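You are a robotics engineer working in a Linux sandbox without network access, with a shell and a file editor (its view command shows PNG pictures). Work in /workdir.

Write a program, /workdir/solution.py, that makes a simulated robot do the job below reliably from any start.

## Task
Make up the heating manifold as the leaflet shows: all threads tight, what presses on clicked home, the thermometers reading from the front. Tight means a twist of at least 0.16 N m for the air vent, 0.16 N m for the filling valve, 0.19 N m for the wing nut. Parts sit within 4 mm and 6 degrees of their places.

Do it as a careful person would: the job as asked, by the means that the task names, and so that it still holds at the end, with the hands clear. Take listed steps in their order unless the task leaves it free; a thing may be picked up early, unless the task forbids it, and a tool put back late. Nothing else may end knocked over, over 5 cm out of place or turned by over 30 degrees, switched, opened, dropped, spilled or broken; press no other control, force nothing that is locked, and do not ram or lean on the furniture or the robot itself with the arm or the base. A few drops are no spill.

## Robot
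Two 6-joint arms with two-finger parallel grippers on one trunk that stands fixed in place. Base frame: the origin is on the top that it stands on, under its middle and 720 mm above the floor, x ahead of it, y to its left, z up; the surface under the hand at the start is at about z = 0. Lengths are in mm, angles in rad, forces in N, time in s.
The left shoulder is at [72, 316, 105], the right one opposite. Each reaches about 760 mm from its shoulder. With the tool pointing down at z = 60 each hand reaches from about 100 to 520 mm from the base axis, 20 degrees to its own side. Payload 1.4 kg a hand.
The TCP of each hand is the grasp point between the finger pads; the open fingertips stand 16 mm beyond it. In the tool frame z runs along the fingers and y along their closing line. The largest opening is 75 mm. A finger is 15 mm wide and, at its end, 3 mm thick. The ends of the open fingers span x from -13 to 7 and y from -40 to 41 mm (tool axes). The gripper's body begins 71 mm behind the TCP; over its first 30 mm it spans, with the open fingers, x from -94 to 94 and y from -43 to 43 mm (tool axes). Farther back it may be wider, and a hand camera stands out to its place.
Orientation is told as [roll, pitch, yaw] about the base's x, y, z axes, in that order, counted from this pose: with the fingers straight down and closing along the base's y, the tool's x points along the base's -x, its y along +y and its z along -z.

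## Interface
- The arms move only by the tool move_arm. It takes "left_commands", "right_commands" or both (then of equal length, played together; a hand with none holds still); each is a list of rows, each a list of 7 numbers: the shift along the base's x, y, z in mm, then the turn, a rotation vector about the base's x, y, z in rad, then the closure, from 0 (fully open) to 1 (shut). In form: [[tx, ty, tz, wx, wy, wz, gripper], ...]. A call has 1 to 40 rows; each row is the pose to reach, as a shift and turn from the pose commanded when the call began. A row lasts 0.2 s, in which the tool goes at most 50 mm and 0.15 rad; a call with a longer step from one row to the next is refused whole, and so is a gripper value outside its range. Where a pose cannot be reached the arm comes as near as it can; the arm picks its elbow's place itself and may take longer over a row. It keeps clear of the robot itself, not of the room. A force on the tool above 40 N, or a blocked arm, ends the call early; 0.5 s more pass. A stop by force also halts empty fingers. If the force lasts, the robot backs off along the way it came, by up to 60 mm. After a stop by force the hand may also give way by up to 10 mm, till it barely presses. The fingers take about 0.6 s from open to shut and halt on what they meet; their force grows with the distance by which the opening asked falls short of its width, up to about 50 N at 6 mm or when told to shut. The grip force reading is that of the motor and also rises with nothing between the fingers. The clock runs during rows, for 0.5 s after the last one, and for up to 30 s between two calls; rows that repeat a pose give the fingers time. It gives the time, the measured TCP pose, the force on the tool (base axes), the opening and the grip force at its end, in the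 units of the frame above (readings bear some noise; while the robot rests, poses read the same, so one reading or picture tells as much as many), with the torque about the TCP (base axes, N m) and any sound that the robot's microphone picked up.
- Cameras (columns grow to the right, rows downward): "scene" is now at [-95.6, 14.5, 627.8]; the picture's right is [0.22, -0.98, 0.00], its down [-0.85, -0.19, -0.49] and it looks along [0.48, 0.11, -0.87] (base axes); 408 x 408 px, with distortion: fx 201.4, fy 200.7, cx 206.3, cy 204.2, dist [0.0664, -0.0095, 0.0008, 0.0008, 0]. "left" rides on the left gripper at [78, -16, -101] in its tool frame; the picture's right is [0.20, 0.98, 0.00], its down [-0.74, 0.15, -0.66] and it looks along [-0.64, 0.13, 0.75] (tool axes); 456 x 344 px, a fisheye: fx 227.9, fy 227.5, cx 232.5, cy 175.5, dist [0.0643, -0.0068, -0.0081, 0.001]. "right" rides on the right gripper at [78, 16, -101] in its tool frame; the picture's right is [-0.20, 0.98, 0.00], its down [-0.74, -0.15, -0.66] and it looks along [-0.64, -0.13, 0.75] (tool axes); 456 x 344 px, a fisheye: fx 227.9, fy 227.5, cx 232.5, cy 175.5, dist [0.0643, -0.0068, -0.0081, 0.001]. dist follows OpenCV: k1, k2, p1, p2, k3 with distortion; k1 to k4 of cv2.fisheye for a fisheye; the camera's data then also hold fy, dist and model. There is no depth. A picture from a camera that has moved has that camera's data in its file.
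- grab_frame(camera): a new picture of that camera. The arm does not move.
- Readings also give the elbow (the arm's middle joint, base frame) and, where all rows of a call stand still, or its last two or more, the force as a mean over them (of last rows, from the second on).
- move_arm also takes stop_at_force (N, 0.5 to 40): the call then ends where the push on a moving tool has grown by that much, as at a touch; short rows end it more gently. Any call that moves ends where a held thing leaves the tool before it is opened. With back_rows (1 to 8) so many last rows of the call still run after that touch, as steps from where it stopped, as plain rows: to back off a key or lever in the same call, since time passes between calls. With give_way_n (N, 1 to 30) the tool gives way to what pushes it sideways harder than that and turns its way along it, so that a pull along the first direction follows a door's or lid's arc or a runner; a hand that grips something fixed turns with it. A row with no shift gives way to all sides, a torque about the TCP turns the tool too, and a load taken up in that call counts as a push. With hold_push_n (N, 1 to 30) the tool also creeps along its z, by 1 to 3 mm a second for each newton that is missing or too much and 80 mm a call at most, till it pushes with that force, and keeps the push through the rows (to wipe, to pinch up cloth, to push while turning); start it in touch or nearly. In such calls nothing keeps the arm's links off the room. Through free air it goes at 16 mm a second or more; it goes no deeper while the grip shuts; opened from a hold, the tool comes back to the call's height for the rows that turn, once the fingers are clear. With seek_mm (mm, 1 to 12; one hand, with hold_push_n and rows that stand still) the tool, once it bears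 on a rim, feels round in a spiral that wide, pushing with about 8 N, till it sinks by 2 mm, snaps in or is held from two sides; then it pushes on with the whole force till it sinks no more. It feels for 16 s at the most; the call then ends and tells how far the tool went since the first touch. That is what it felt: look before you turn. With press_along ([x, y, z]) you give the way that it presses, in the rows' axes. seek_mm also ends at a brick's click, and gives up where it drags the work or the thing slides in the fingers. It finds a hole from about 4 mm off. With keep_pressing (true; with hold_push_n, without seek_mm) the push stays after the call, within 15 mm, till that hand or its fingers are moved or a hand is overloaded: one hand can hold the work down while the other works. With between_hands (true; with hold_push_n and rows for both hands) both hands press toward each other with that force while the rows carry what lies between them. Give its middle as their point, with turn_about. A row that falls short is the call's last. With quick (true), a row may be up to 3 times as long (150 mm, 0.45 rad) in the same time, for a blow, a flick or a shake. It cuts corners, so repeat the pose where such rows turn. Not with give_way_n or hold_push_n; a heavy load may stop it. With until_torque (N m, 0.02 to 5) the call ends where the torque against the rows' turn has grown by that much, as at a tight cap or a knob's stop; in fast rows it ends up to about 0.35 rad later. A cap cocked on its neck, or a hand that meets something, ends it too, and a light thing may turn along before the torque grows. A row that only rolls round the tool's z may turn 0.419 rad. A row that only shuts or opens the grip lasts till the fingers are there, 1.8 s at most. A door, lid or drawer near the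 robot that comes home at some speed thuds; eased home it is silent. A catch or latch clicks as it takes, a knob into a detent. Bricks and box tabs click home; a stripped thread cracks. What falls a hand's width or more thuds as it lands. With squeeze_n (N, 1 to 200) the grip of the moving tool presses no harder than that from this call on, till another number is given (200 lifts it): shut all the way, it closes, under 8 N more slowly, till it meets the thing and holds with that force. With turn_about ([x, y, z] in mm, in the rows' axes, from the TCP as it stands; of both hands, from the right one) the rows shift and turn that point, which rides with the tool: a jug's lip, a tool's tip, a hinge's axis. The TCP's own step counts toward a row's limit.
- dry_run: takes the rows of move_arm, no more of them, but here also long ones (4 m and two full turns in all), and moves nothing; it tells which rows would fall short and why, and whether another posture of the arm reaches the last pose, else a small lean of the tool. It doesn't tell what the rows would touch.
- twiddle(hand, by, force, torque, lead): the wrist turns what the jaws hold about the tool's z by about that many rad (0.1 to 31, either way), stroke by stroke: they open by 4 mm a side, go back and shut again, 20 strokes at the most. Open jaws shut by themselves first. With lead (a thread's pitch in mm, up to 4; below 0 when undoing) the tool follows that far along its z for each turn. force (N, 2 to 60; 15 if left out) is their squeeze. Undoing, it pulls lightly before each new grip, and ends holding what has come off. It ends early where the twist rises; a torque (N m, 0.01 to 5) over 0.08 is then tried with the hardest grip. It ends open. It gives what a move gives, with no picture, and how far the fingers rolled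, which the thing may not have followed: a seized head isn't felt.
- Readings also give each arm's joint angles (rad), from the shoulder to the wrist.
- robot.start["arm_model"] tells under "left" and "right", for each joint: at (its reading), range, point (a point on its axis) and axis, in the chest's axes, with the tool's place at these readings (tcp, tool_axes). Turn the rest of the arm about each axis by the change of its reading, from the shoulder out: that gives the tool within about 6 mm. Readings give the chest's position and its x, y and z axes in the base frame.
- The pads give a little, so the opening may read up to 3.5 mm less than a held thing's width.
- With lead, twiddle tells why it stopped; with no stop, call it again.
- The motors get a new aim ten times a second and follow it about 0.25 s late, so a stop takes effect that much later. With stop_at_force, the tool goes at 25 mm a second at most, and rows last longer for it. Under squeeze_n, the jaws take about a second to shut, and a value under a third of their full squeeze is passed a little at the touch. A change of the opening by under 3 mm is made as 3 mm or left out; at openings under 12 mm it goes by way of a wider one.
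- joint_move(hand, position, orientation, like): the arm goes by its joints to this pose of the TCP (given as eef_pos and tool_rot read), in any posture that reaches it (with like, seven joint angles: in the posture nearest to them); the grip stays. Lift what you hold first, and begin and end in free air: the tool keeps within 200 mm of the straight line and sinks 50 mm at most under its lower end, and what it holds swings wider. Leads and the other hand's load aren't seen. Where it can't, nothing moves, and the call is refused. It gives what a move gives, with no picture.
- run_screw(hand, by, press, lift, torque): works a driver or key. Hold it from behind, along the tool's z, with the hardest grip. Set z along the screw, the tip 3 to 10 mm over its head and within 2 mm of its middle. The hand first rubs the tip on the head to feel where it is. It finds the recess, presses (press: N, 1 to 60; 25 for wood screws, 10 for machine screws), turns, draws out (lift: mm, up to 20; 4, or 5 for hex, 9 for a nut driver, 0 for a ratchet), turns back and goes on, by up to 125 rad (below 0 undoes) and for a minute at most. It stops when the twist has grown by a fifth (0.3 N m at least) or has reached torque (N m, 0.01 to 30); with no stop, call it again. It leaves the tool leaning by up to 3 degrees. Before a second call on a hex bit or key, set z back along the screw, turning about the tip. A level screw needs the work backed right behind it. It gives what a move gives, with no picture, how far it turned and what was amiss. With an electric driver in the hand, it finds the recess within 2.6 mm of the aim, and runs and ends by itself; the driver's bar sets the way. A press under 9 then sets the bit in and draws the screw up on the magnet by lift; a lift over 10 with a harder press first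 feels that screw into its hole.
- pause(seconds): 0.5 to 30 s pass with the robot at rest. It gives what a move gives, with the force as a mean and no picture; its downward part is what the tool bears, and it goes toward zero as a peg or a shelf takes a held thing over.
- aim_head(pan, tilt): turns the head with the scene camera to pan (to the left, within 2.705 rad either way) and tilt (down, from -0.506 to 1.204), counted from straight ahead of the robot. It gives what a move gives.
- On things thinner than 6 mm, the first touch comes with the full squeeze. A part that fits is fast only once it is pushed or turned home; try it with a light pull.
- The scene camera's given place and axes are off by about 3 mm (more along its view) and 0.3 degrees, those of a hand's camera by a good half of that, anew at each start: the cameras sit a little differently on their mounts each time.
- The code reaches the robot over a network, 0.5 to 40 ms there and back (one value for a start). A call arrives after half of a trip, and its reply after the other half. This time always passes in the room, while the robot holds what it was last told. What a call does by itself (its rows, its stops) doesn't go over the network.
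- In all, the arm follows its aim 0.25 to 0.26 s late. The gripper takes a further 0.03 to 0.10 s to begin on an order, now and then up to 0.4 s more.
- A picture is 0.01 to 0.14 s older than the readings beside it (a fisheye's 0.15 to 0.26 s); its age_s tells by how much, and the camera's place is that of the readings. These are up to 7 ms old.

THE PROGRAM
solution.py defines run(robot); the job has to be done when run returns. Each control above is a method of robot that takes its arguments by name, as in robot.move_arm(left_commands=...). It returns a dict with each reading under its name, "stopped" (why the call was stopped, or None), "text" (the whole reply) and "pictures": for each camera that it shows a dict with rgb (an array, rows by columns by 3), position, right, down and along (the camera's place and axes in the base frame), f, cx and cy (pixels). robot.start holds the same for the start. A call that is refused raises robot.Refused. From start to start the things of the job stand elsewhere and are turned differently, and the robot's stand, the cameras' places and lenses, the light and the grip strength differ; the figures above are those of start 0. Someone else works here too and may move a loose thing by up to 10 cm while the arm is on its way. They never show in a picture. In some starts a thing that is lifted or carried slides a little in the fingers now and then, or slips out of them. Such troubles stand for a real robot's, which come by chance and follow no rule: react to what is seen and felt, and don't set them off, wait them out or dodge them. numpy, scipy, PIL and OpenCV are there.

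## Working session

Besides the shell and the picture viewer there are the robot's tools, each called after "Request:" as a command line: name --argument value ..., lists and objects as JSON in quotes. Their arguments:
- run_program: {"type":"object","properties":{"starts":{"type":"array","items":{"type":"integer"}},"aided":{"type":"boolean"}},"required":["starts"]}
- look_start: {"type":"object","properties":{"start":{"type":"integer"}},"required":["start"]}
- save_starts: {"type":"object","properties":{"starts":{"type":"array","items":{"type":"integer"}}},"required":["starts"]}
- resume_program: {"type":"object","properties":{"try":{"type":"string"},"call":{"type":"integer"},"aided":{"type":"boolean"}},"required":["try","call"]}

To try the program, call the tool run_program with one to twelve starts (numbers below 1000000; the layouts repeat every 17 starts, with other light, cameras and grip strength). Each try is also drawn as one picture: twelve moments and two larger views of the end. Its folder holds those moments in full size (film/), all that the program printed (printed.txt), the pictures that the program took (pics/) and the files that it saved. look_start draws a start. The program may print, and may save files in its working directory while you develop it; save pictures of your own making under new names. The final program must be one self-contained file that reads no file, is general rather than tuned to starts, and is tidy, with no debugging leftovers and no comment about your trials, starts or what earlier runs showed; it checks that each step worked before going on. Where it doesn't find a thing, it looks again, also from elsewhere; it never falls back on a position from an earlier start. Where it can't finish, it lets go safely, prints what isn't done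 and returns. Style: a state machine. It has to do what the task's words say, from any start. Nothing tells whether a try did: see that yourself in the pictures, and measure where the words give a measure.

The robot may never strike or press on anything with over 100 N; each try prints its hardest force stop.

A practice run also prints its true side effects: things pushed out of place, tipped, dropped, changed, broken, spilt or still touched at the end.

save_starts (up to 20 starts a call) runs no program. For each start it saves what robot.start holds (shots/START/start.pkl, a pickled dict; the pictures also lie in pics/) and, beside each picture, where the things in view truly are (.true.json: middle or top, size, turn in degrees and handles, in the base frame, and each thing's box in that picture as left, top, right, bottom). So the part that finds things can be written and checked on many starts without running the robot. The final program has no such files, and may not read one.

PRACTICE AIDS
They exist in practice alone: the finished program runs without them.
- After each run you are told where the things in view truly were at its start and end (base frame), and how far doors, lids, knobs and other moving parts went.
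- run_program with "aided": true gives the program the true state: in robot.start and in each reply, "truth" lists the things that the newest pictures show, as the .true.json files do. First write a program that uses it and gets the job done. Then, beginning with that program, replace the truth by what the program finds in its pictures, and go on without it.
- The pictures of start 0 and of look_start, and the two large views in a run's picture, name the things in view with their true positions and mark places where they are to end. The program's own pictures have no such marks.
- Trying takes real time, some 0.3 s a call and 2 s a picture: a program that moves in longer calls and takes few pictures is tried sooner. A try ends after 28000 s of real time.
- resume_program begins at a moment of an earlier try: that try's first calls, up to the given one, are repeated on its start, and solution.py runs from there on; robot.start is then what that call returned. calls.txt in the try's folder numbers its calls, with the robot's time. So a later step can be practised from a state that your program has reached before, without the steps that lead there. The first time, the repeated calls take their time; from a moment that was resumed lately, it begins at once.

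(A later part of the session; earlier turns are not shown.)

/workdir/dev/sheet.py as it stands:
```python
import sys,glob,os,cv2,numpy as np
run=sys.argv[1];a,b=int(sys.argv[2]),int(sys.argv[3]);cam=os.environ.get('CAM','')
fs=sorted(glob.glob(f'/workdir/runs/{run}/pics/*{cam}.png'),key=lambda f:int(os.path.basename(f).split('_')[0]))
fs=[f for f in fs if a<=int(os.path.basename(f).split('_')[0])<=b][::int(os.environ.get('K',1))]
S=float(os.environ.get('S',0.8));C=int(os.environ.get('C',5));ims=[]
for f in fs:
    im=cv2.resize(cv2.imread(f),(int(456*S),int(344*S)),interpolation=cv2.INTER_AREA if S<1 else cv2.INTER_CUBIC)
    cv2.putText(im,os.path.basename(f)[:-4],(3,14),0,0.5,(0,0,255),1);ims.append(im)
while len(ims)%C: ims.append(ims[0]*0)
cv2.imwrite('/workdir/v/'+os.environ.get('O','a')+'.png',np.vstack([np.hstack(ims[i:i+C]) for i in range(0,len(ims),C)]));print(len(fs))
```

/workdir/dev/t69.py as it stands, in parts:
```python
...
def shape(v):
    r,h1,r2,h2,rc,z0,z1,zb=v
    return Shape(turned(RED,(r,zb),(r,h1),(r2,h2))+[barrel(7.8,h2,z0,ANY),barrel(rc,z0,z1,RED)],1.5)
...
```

Request:
run_program --starts '[132,147,117,119,120]'

```text
start 132: the program ran to its end; ended at 3414 s after 2412 calls; force stops 0; side effects: none; picture: runs/026_start132/film.png
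truly, at the start (base frame, mm): red-ended bar middle [256.0, 167.0, 26.0], turned -90.0 degrees; blue-ended bar middle [244.0, -285.0, 26.0], turned -90.0 degrees; clamp middle [422.0, -343.0, 9.0], turned 6.0 degrees; clamp middle [511.0, -345.0, 9.0], turned 8.0 degrees; control unit middle [154.0, 182.0, 17.0], turned 62.0 degrees; wing nut middle [263.0, -518.0, 9.0], turned -23.0 degrees; wing nut middle [672.0, -411.0, 9.0], turned -49.0 degrees; flow meter middle [325.0, 199.0, 28.0], turned -113.0 degrees; flow meter middle [400.0, 224.0, 28.0], turned -99.0 degrees; flow meter middle [463.0, 278.0, 28.0], turned -117.0 degrees; flow meter middle [366.0, 350.0, 28.0], turned -60.0 degrees; actuator middle [342.0, -265.0, 20.0], turned 136.0 degrees; actuator middle [152.0, -228.0, 20.0], turned 77.0 degrees; actuator middle [323.0, -344.0, 20.0], turned 33.0 degrees; actuator middle [334.0, -459.0, 20.0], turned 46.0 degrees; red thermometer middle [413.0, 158.0, 13.0], turned -64.0 degrees
truly, at the end (base frame, mm): red-ended bar middle [446.0, -39.0, 45.0], turned -90.0 degrees; blue-ended bar middle [335.0, -40.0, 45.0], turned -90.0 degrees; clamp middle [398.0, -169.0, 55.0], turned -91.0 degrees; clamp middle [399.0, 70.0, 55.0], turned 89.0 degrees; control unit middle [513.0, -50.0, 21.0], turned 90.0 degrees; wing nut middle [399.0, -169.0, 75.0], turned -63.0 degrees; wing nut middle [400.0, 71.0, 75.0], turned 55.0 degrees; flow meter middle [455.0, 27.0, 86.0], turned -82.0 degrees; flow meter middle [454.0, -23.0, 86.0], turned 163.0 degrees; flow meter middle [454.0, -73.0, 86.0], turned -35.0 degrees; flow meter middle [454.0, -123.0, 86.0], turned 10.0 degrees; actuator middle [344.0, 26.0, 83.0], turned -86.0 degrees; actuator middle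 [343.0, -124.0, 83.0], turned 30.0 degrees; actuator middle [344.0, -74.0, 83.0], turned -66.0 degrees; actuator middle [344.0, -24.0, 83.0], turned -73.0 degrees; red thermometer middle [455.0, 112.0, 74.0], turned -89.0 degrees
trouble: the red thermometer lies otherwise than thought
done: control unit
done: red bar
done: blue bar
done: right clamp
done: left clamp
done: right wing nut
trouble: there is no room to set the wing nut down
trouble: there is no room to set the wing nut down
trouble: there is no room to set the wing nut down
done: left wing nut
done: flow meter 1
done: flow meter 2
done: flow meter 3
done: flow meter 4
done: actuator 1
done: actuator 2
done: actuator 3
done: actuator 4
done: red thermometer
trouble: the blue thermometer lies otherwise than thought
done: blue thermometer
done: filling valve
done: air vent
the manifold is made up

start 147: the program ran to its end; ended at 3887 s after 2842 calls; force stops 0; side effects: none; picture: runs/026_start147/film.png
truly, at the start (base frame, mm): red-ended bar middle [213.0, 48.0, 26.0], turned 82.0 degrees; blue-ended bar middle [248.0, -354.0, 26.0], turned -89.0 degrees; clamp middle [401.0, -613.0, 9.0], turned -18.0 degrees; clamp middle [519.0, -401.0, 9.0], turned 2.0 degrees; control unit middle [568.0, 175.0, 17.0], turned -80.0 degrees; wing nut middle [337.0, -643.0, 9.0], turned 12.0 degrees; flow meter middle [346.0, 94.0, 28.0], turned -64.0 degrees; flow meter middle [409.0, 79.0, 28.0], turned -101.0 degrees; flow meter middle [377.0, 165.0, 28.0], turned -119.0 degrees; flow meter middle [414.0, 275.0, 12.0], turned -171.0 degrees; actuator middle [134.0, -220.0, 20.0], turned 137.0 degrees; actuator middle [708.0, -431.0, 20.0], turned 62.0 degrees; actuator middle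 [385.0, -378.0, 20.0], turned 94.0 degrees; actuator middle [263.0, -636.0, 20.0], turned 68.0 degrees; red thermometer middle [509.0, 63.0, 13.0], turned -99.0 degrees; blue thermometer middle [498.0, 139.0, 13.0], turned -77.0 degrees
truly, at the end (base frame, mm): red-ended bar middle [444.0, -141.0, 45.0], turned -90.0 degrees; blue-ended bar middle [334.0, -141.0, 45.0], turned -90.0 degrees; clamp middle [396.0, -270.0, 55.0], turned -90.0 degrees; clamp middle [397.0, -30.0, 55.0], turned 89.0 degrees; control unit middle [512.0, -150.0, 21.0], turned 90.0 degrees; flow meter middle [452.0, -125.0, 86.0], turned -6.0 degrees; flow meter middle [453.0, -75.0, 86.0], turned -10.0 degrees; flow meter middle [452.0, -175.0, 86.0], turned -79.0 degrees; flow meter middle [452.0, -225.0, 86.0], turned -144.0 degrees; actuator middle [342.0, -175.0, 83.0], turned 5.0 degrees; actuator middle [342.0, -225.0, 83.0], turned -6.0 degrees; actuator middle [343.0, -75.0, 83.0], turned 154.0 degrees; actuator middle [342.0, -125.0, 83.0], turned -51.0 degrees; red thermometer middle [453.0, 10.0, 74.0], turned -91.0 degrees; blue thermometer middle [343.0, 10.0, 74.0], turned -90.0 degrees; air vent middle [451.0, -310.0, 90.0], turned 41.0 degrees
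trouble: the right arm was stopped (stopped in row 6 (right hand): the held thing left the tool; the commanded pose is now the measured one)
done: control unit
done: red bar
done: blue bar
done: right clamp
trouble: the clamp is not where it was
done: left clamp
done: right wing nut
trouble: the right arm was stopped (stopped in row 8 (right hand): the held thing left the tool; the commanded pose is now the measured one)
trouble: the wing nut lies otherwise than thought
trouble: the fingers did not close on the wing nut as they should
done: left wing nut
done: flow meter 1
done: flow meter 2
done: flow meter 3
done: flow meter 4
done: actuator 1
done: actuator 2
trouble: the left arm was stopped (it fell short)
trouble: the right arm was stopped (it fell short)
trouble: the right arm has no clear way
trouble: the right arm was stopped (stopped in row 9 (right hand): the held thing left the tool; the commanded pose is now the measured one)
done: actuator 3
trouble: the right arm has no clear way
done: actuator 4
done: red thermometer
trouble: the blue thermometer does not snap home
done: blue thermometer
done: filling valve
done: air vent
the manifold is made up

start 117: the program ran to its end; ended at 3478 s after 2204 calls; force stops 0; side effects: none; picture: runs/026_start117/film.png
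truly, at the start (base frame, mm): red-ended bar middle [224.0, 94.0, 26.0], turned -98.0 degrees; blue-ended bar middle [210.0, -344.0, 26.0], turned -92.0 degrees; clamp middle [463.0, -554.0, 9.0], turned -87.0 degrees; clamp middle [524.0, -405.0, 9.0], turned -21.0 degrees; control unit middle [589.0, 144.0, 17.0], turned 163.0 degrees; wing nut middle [220.0, -618.0, 9.0], turned 139.0 degrees; flow meter middle [377.0, 79.0, 12.0], turned -22.0 degrees; flow meter middle [340.0, 135.0, 28.0], turned -91.0 degrees; flow meter middle [314.0, 209.0, 28.0], turned -113.0 degrees; flow meter middle [313.0, 314.0, 28.0], turned -108.0 degrees; actuator middle [333.0, -541.0, 20.0], turned -90.0 degrees; actuator middle [325.0, -420.0, 20.0], turned 46.0 degrees; red thermometer middle [467.0, 58.0, 13.0], turned -67.0 degrees; blue thermometer middle [405.0, 180.0, 13.0], turned -70.0 degrees; air vent middle [562.0, 283.0, 16.0], turned 157.0 degrees; filling valve middle [474.0, 216.0, 15.0], turned 17.0 degrees
truly, at the end (base frame, mm): red-ended bar middle [446.0, -139.0, 45.0], turned -90.0 degrees; blue-ended bar middle [336.0, -140.0, 45.0], turned -90.0 degrees; clamp middle [399.0, -29.0, 55.0], turned -90.0 degrees; clamp middle [399.0, -268.0, 55.0], turned -90.0 degrees; control unit middle [514.0, -149.0, 21.0], turned -90.0 degrees; wing nut middle [400.0, -29.0, 75.0], turned -55.0 degrees; flow meter middle [454.0, -223.0, 86.0], turned -34.0 degrees; flow meter middle [454.0, -73.0, 86.0], turned -67.0 degrees; flow meter middle [454.0, -123.0, 86.0], turned -72.0 degrees; flow meter middle [454.0, -173.0, 86.0], turned -63.0 degrees; actuator middle [345.0, -124.0, 83.0], turned -73.0 degrees; actuator middle [345.0, -74.0, 83.0], turned -10.0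 degrees; actuator middle [344.0, -174.0, 83.0], turned -174.0 degrees; actuator middle [344.0, -224.0, 83.0], turned -72.0 degrees; red thermometer middle [454.0, 12.0, 74.0], turned -89.0 degrees; blue thermometer middle [345.0, 11.0, 74.0], turned -91.0 degrees
trouble: the red thermometer lies otherwise than thought
done: control unit
trouble: the red bar is not where it was
done: blue bar
done: red bar
done: right clamp
done: left clamp
done: right wing nut
done: left wing nut
done: flow meter 1
done: flow meter 2
done: flow meter 3
done: flow meter 4
done: actuator 1
done: actuator 2
done: actuator 3
done: actuator 4
done: red thermometer
done: blue thermometer
done: filling valve
done: air vent
the manifold is made up

start 119: the program ran to its end; ended at 3617 s after 2450 calls; force stops 0; side effects: none; picture: runs/026_start119/film.png
truly, at the start (base frame, mm): red-ended bar middle [202.0, 432.0, 26.0], turned -78.0 degrees; blue-ended bar middle [109.0, 13.0, 26.0], turned -93.0 degrees; clamp middle [449.0, -227.0, 9.0], turned 5.0 degrees; clamp middle [505.0, -210.0, 9.0], turned -170.0 degrees; control unit middle [576.0, 375.0, 17.0], turned -169.0 degrees; wing nut middle [279.0, -251.0, 9.0], turned 54.0 degrees; wing nut middle [351.0, -192.0, 9.0], turned -136.0 degrees; flow meter middle [394.0, 242.0, 28.0], turned -68.0 degrees; flow meter middle [304.0, 242.0, 28.0], turned -82.0 degrees; flow meter middle [455.0, 278.0, 28.0], turned -86.0 degrees; flow meter middle [380.0, 436.0, 28.0], turned -64.0 degrees; actuator middle [224.0, -174.0, 20.0], turned 118.0 degrees; actuator middle [557.0, -421.0, 20.0], turned -146.0 degrees; actuator middle [324.0, -416.0, 20.0], turned 114.0 degrees; actuator middle [420.0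, -413.0, 20.0], turned 158.0 degrees; red thermometer middle [521.0, 276.0, 13.0], turned -65.0 degrees
truly, at the end (base frame, mm): red-ended bar middle [445.0, 60.0, 45.0], turned -91.0 degrees; blue-ended bar middle [335.0, 62.0, 45.0], turned -91.0 degrees; clamp middle [397.0, -68.0, 55.0], turned -91.0 degrees; clamp middle [399.0, 172.0, 55.0], turned 88.0 degrees; control unit middle [513.0, 50.0, 21.0], turned 90.0 degrees; wing nut middle [399.0, 171.0, 75.0], turned -31.0 degrees; wing nut middle [398.0, -69.0, 75.0], turned -62.0 degrees; flow meter middle [454.0, 126.0, 86.0], turned -71.0 degrees; flow meter middle [454.0, 76.0, 86.0], turned 163.0 degrees; flow meter middle [453.0, -24.0, 86.0], turned 155.0 degrees; flow meter middle [453.0, 26.0, 86.0], turned 175.0 degrees; actuator middle [344.0, 128.0, 83.0], turned -138.0 degrees; actuator middle [342.0, -22.0, 83.0], turned -2.0 degrees; actuator middle [344.0, 78.0, 83.0], turned -120.0 degrees; actuator middle [343.0, 28.0, 83.0], turned -13.0 degrees; red thermometer middle [455.0, 211.0, 74.0], turned -91.0 degrees
trouble: there is no room to set the control unit down
done: control unit
done: red bar
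done: blue bar
done: right clamp
done: left clamp
done: right wing nut
trouble: the left arm was stopped (stopped in row 3 (left hand): the held thing left the tool; the commanded pose is now the measured one)
done: left wing nut
done: flow meter 1
done: flow meter 2
done: flow meter 3
done: flow meter 4
done: actuator 1
done: actuator 2
done: actuator 3
done: actuator 4
trouble: the red thermometer does not snap home
trouble: the red thermometer does not snap home
done: red thermometer
done: blue thermometer
done: filling valve
done: air vent
the manifold is made up

start 120: the program ran to its end; ended at 894 s after 573 calls; force stops 0; side effects: none; picture: runs/026_start120/film.png
truly, at the start (base frame, mm): red-ended bar middle [199.0, 191.0, 26.0], turned -84.0 degrees; blue-ended bar middle [167.0, -303.0, 26.0], turned -90.0 degrees; clamp middle [402.0, -315.0, 9.0], turned 14.0 degrees; clamp middle [534.0, -320.0, 9.0], turned -149.0 degrees; control unit middle [472.0, 420.0, 17.0], turned 51.0 degrees; wing nut middle [392.0, -484.0, 9.0], turned -39.0 degrees; wing nut middle [510.0, -559.0, 9.0], turned -44.0 degrees; flow meter middle [315.0, 196.0, 28.0], turned -117.0 degrees; flow meter middle [361.0, 249.0, 12.0], turned 3.0 degrees; flow meter middle [343.0, 305.0, 28.0], turned -98.0 degrees; flow meter middle [366.0, 375.0, 28.0], turned -80.0 degrees; actuator middle [246.0, -71.0, 20.0], turned -14.0 degrees; actuator middle [259.0, -228.0, 20.0], turned -67.0 degrees; actuator middle [324.0, -413.0, 25.0], turned -120.0 degrees; actuator middle [235.0, -410.0, 20.0], turned 88.0 degrees; red thermometer middle [412.0, 178.0, 13.0], turned -75.0 degrees
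truly, at the end (base frame, mm): red-ended bar middle [446.0, -38.0, 45.0], turned -90.0 degrees; blue-ended bar middle [128.0, -305.0, 26.0], turned -92.0 degrees; clamp middle [381.0, -326.0, 9.0], turned -89.0 degrees; clamp middle [482.0, -400.0, 9.0], turned -90.0 degrees; control unit middle [514.0, -50.0, 21.0], turned -90.0 degrees; wing nut middle [392.0, -484.0, 9.0], turned -39.0 degrees; wing nut middle [510.0, -559.0, 9.0], turned -44.0 degrees; flow meter middle [315.0, 196.0, 28.0], turned -117.0 degrees; flow meter middle [361.0, 258.0, 13.0], turned 78.0 degrees; flow meter middle [343.0, 305.0, 28.0], turned -98.0 degrees; flow meter middle [366.0, 375.0, 28.0], turned -80.0 degrees; actuator middle [246.0, -71.0, 20.0], turned -14.0 degrees; actuator middle [267.0, -229.0, 20.0], turned -157.0 degrees; actuator middle [324.0, -413.0, 25.0], turned -120.0 degrees; actuator middle [235.0, -410.0, 20.0], turned 88.0 degrees; red thermometer middle [278.0, 392.0, 13.0], turned -90.0 degrees
done: control unit
done: red bar
trouble: the fingers did not close on the blue bar as they should
trouble: the blue bar is not where it was
not done: blue bar, right clamp, left clamp, right wing nut, left wing nut, flow meter 1, flow meter 2, flow meter 3, flow meter 4, actuator 1, actuator 2, actuator 3, actuator 4, red thermometer, blue thermometer, filling valve, air vent
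```

```bash
cd /workdir; ls -ld --time-style=full-iso runs/026_* | awk '{print $7,$9}'; cmp solution.py bak/tidy_r026.py && echo "solution.py = r026"; ls runs/026_start120/pics | grep png | sort -n | sed 's/.png//' | awk '{split($0,a,"_"); if(a[2]!=p) printf "\n%s: ", a[2]; printf "%s ", a[1]; p=a[2]}' | tail -14 | cut -c1-300; echo; awk '$1>=370 {printf "%s:%d:%s ", $1,$2,substr($4,1,4)}' runs/026_start120/calls.txt | cut -c1-2800
```

```text
21:27:52.582576825 runs/026_start117
21:31:45.314585331 runs/026_start119
20:26:37.658442509 runs/026_start120
21:29:04.618579457 runs/026_start132
21:38:02.778599127 runs/026_start147
solution.py = r026

left: 000 
right: 000 
scene: 000 009 013 016 019 022 
right: 023 028 032 037 042 048 053 057 062 067 072 077 081 086 092 097 
left: 098 106 111 115 120 125 129 133 138 143 147 152 156 162 167 171 176 180 184 188 193 198 202 206 211 
right: 218 222 227 231 235 239 245 249 
left: 255 260 264 268 272 276 281 285 289 
right: 295 300 304 308 312 316 321 325 327 332 336 344 348 350 355 360 366 
left: 373 375 381 385 391 395 398 402 406 413 
right: 420 422 430 434 436 444 450 457 460 468 470 474 478 480 486 493 495 501 504 517 519 540 544 548 553 557 561 565 569 574 578 582 586 591 595 599 603 607 612 616 

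370:557:move 371:559:move 372:560:move 373:561:move 374:564:move 375:564:grab 376:564:dry_ 377:569:move 378:569:dry_ 379:575:move 380:576:join 381:576:grab 382:578:move 383:578:grab 384:580:move 385:581:move 386:583:move 387:585:move 388:586:move 389:587:move 390:590:move 391:590:grab 392:590:dry_ 393:595:move 394:596:join 395:596:grab 396:598:move 397:598:grab 398:600:move 399:602:move 400:603:move 401:605:move 402:607:move 403:609:move 404:609:grab 405:610:move 406:612:move 407:613:move 408:615:move 409:616:move 410:616:grab 411:618:move 412:619:move 413:620:move 414:622:move 415:623:move 416:625:move 417:625:grab 418:626:move 419:629:move 420:629:grab 421:629:dry_ 422:629:dry_ 423:629:dry_ 424:629:dry_ 425:634:move 426:635:join 427:635:grab 428:638:move 429:638:grab 430:639:move 431:641:move 432:643:move 433:643:grab 434:644:dry_ 435:649:move 436:650:join 437:650:grab 438:652:move 439:652:grab 440:654:move 441:656:move 442:657:move 443:659:move 444:661:move 445:661:grab 446:663:move 447:664:move 448:665:move 449:667:move 450:668:move 451:668:grab 452:670:move 453:670:grab 454:672:move 455:674:move 456:675:move 457:677:move 458:678:move 459:678:grab 460:680:move 461:682:move 462:682:grab 463:683:dry_ 464:683:dry_ 465:683:dry_ 466:683:dry_ 467:683:dry_ 468:683:dry_ 469:683:dry_ 470:683:dry_ 471:683:dry_ 472:683:dry_ 473:688:move 474:689:join 475:689:grab 476:692:move 477:692:grab 478:695:move 479:696:move 480:698:move 481:700:move 482:702:move 483:704:move 484:706:move 485:710:move 486:711:move 487:713:move 488:715:move 489:715:dry_ 490:715:dry_ 491:715:dry_ 492:715:dry_ 493:715:dry_ 494:716:dry_ 495:719:move 496:719:join 497:719:grab 498:720:dry_ 499:726:move 500:726:join 501:726:grab 502:733:dry_ 503:736:move 504:737:join 505:737:grab 506:739:dry_ 507:741:move 508:742:join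 509:742:grab 510:749:dry_ 511:751:move 512:751:join 513:751:grab 514:759:dry_ 515:760:move 516:761:join 517:761:grab 518:768:dry_ 519:769:move 520:770:join 521:770:grab 522:777:dry_ 523:779:move 524:780:join 525:780:grab 526:788:dry_ 527:791:move 528:792:join 529:792:grab 530:799:dry_ 531:801:move 532:801:join 533:801:grab 534:810:dry_ 535:811:move 536:812:join 537:812:grab 538:820:dry_ 539:821:move 540:822:join 541:822:grab 542:830:dry_ 543:831:move 544:832:join 545:832:grab 546:839:dry_ 547:840:move 548:841:join 549:841:grab 550:847:dry_ 551:849:move 552:849:join 553:849:grab 554:856:dry_ 555:857:move 556:858:join 557:858:grab 558:864:dry_ 559:866:move 560:866:join 561:866:grab 562:873:dry_ 563:876:move 564:877:join 565:877:grab 566:884:dry_ 567:887:move 568:888:join 569:888:grab 570:890:dry_ 571:893:move 572:893:dry_ 573:894:move 
```

View /workdir/runs/026_start120/film.png

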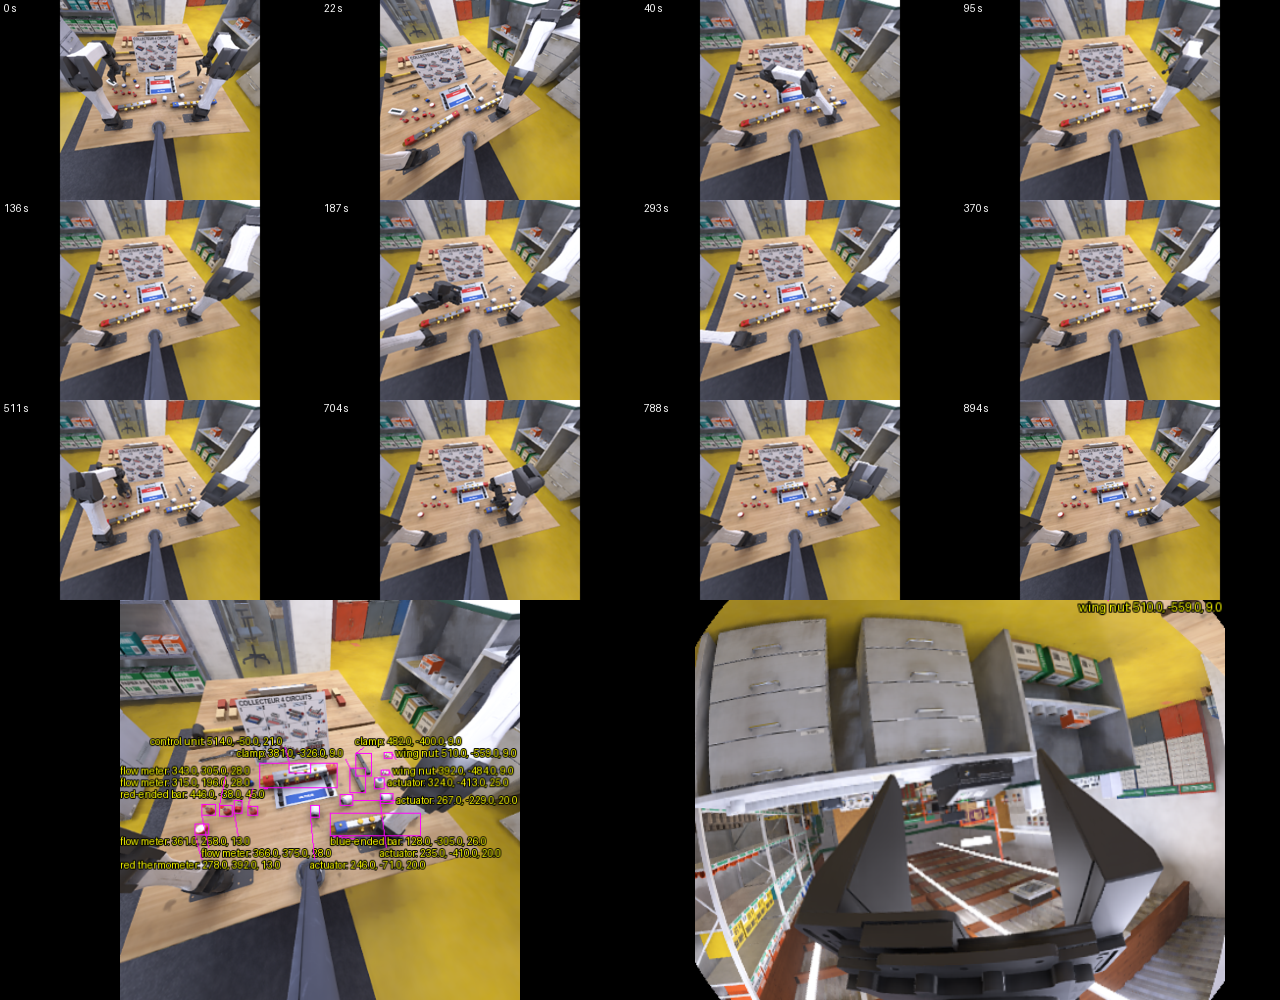

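```bash
cd /workdir; S=0.8 C=4 python3 dev/sheet.py 026_start120 517 561; python3 - <<'E'
import cv2,glob,numpy as np
ims=[]
for r in ['025_start116','025_start118','025_start121','025_start122','026_start132','026_start147','026_start117','026_start119']:
    im=cv2.imread(sorted(glob.glob(f'runs/{r}/film/*.png'))[-1]);h,w=im.shape[:2]
    im=cv2.resize(im[int(.25*h):int(.70*h),int(.2*w):int(.8*w)],(520,390),interpolation=cv2.INTER_CUBIC)
    cv2.putText(im,r,(4,16),0,0.6,(0,0,255),2);ims.append(im)
cv2.imwrite('v/b.png',np.vstack([np.hstack(ims[:4]),np.hstack(ims[4:])]))
E
for r in 025_start116 025_start118 025_start121 025_start122 025_start130 026_start132 026_start147 026_start117 026_start119 026_start120; do echo "$r done $(grep -c '^done' runs/$r/printed.txt) slips $(grep -c 'left the tool\|slipped' runs/$r/printed.txt) force $(grep -c 'passed its limit' runs/$r/printed.txt)"; done; cmp solution.py runs/026_start132/solution.py && echo "final = the one run"; grep -n "open(\|pickle\|truth\|# dev\| log(" solution.py | head
```

```text
8
025_start116 done 19 slips 4 force 0
025_start118 done 19 slips 0 force 0
025_start121 done 19 slips 2 force 0
025_start122 done 19 slips 1 force 0
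025_start130 done 18 slips 2 force 0
026_start132 done 19 slips 0 force 0
026_start147 done 19 slips 3 force 0
026_start117 done 19 slips 0 force 0
026_start119 done 19 slips 1 force 0
026_start120 done 2 slips 0 force 0
final = the one run
```

View /workdir/v/a.png

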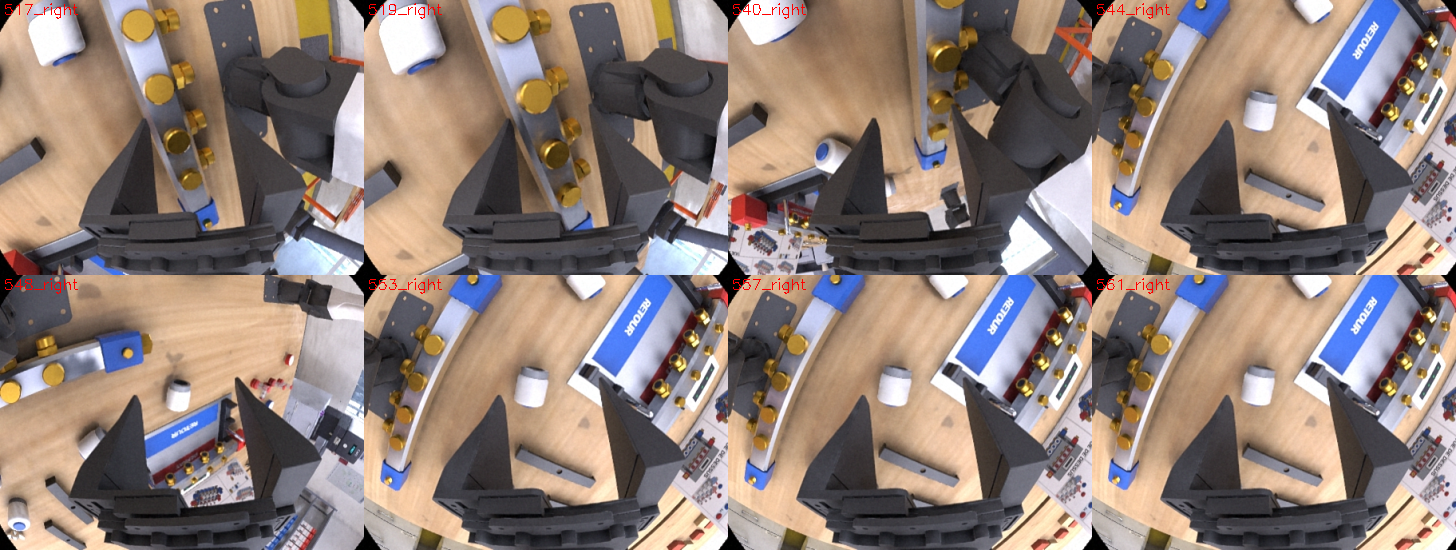

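View /workdir/v/b.png

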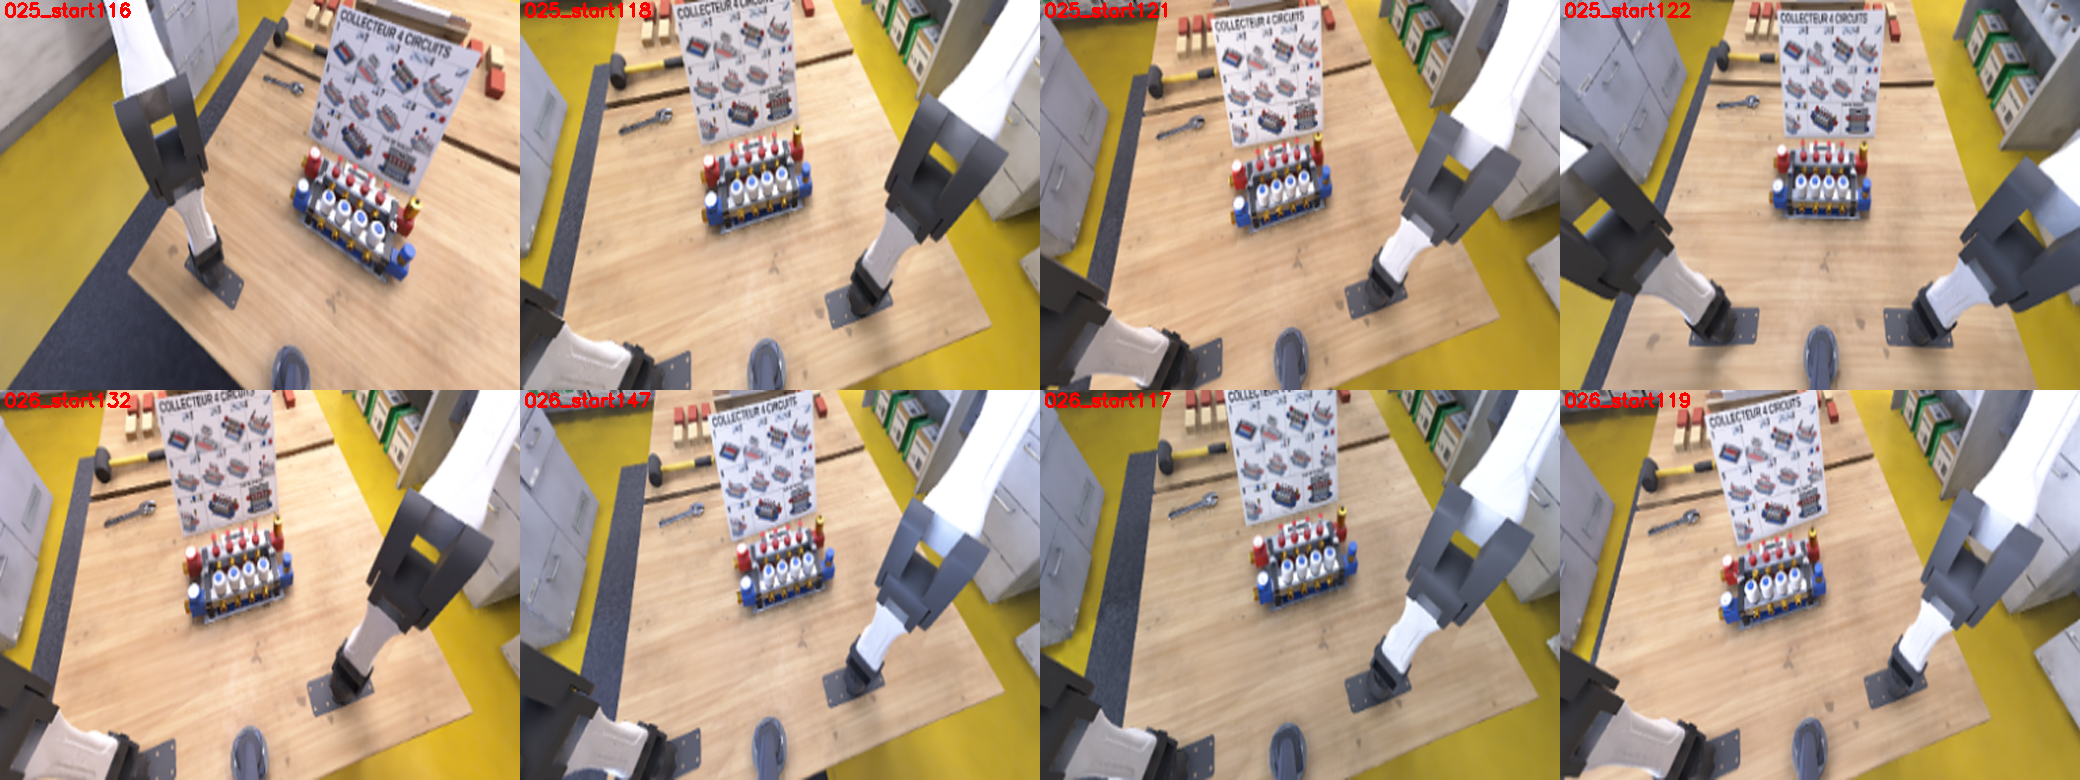

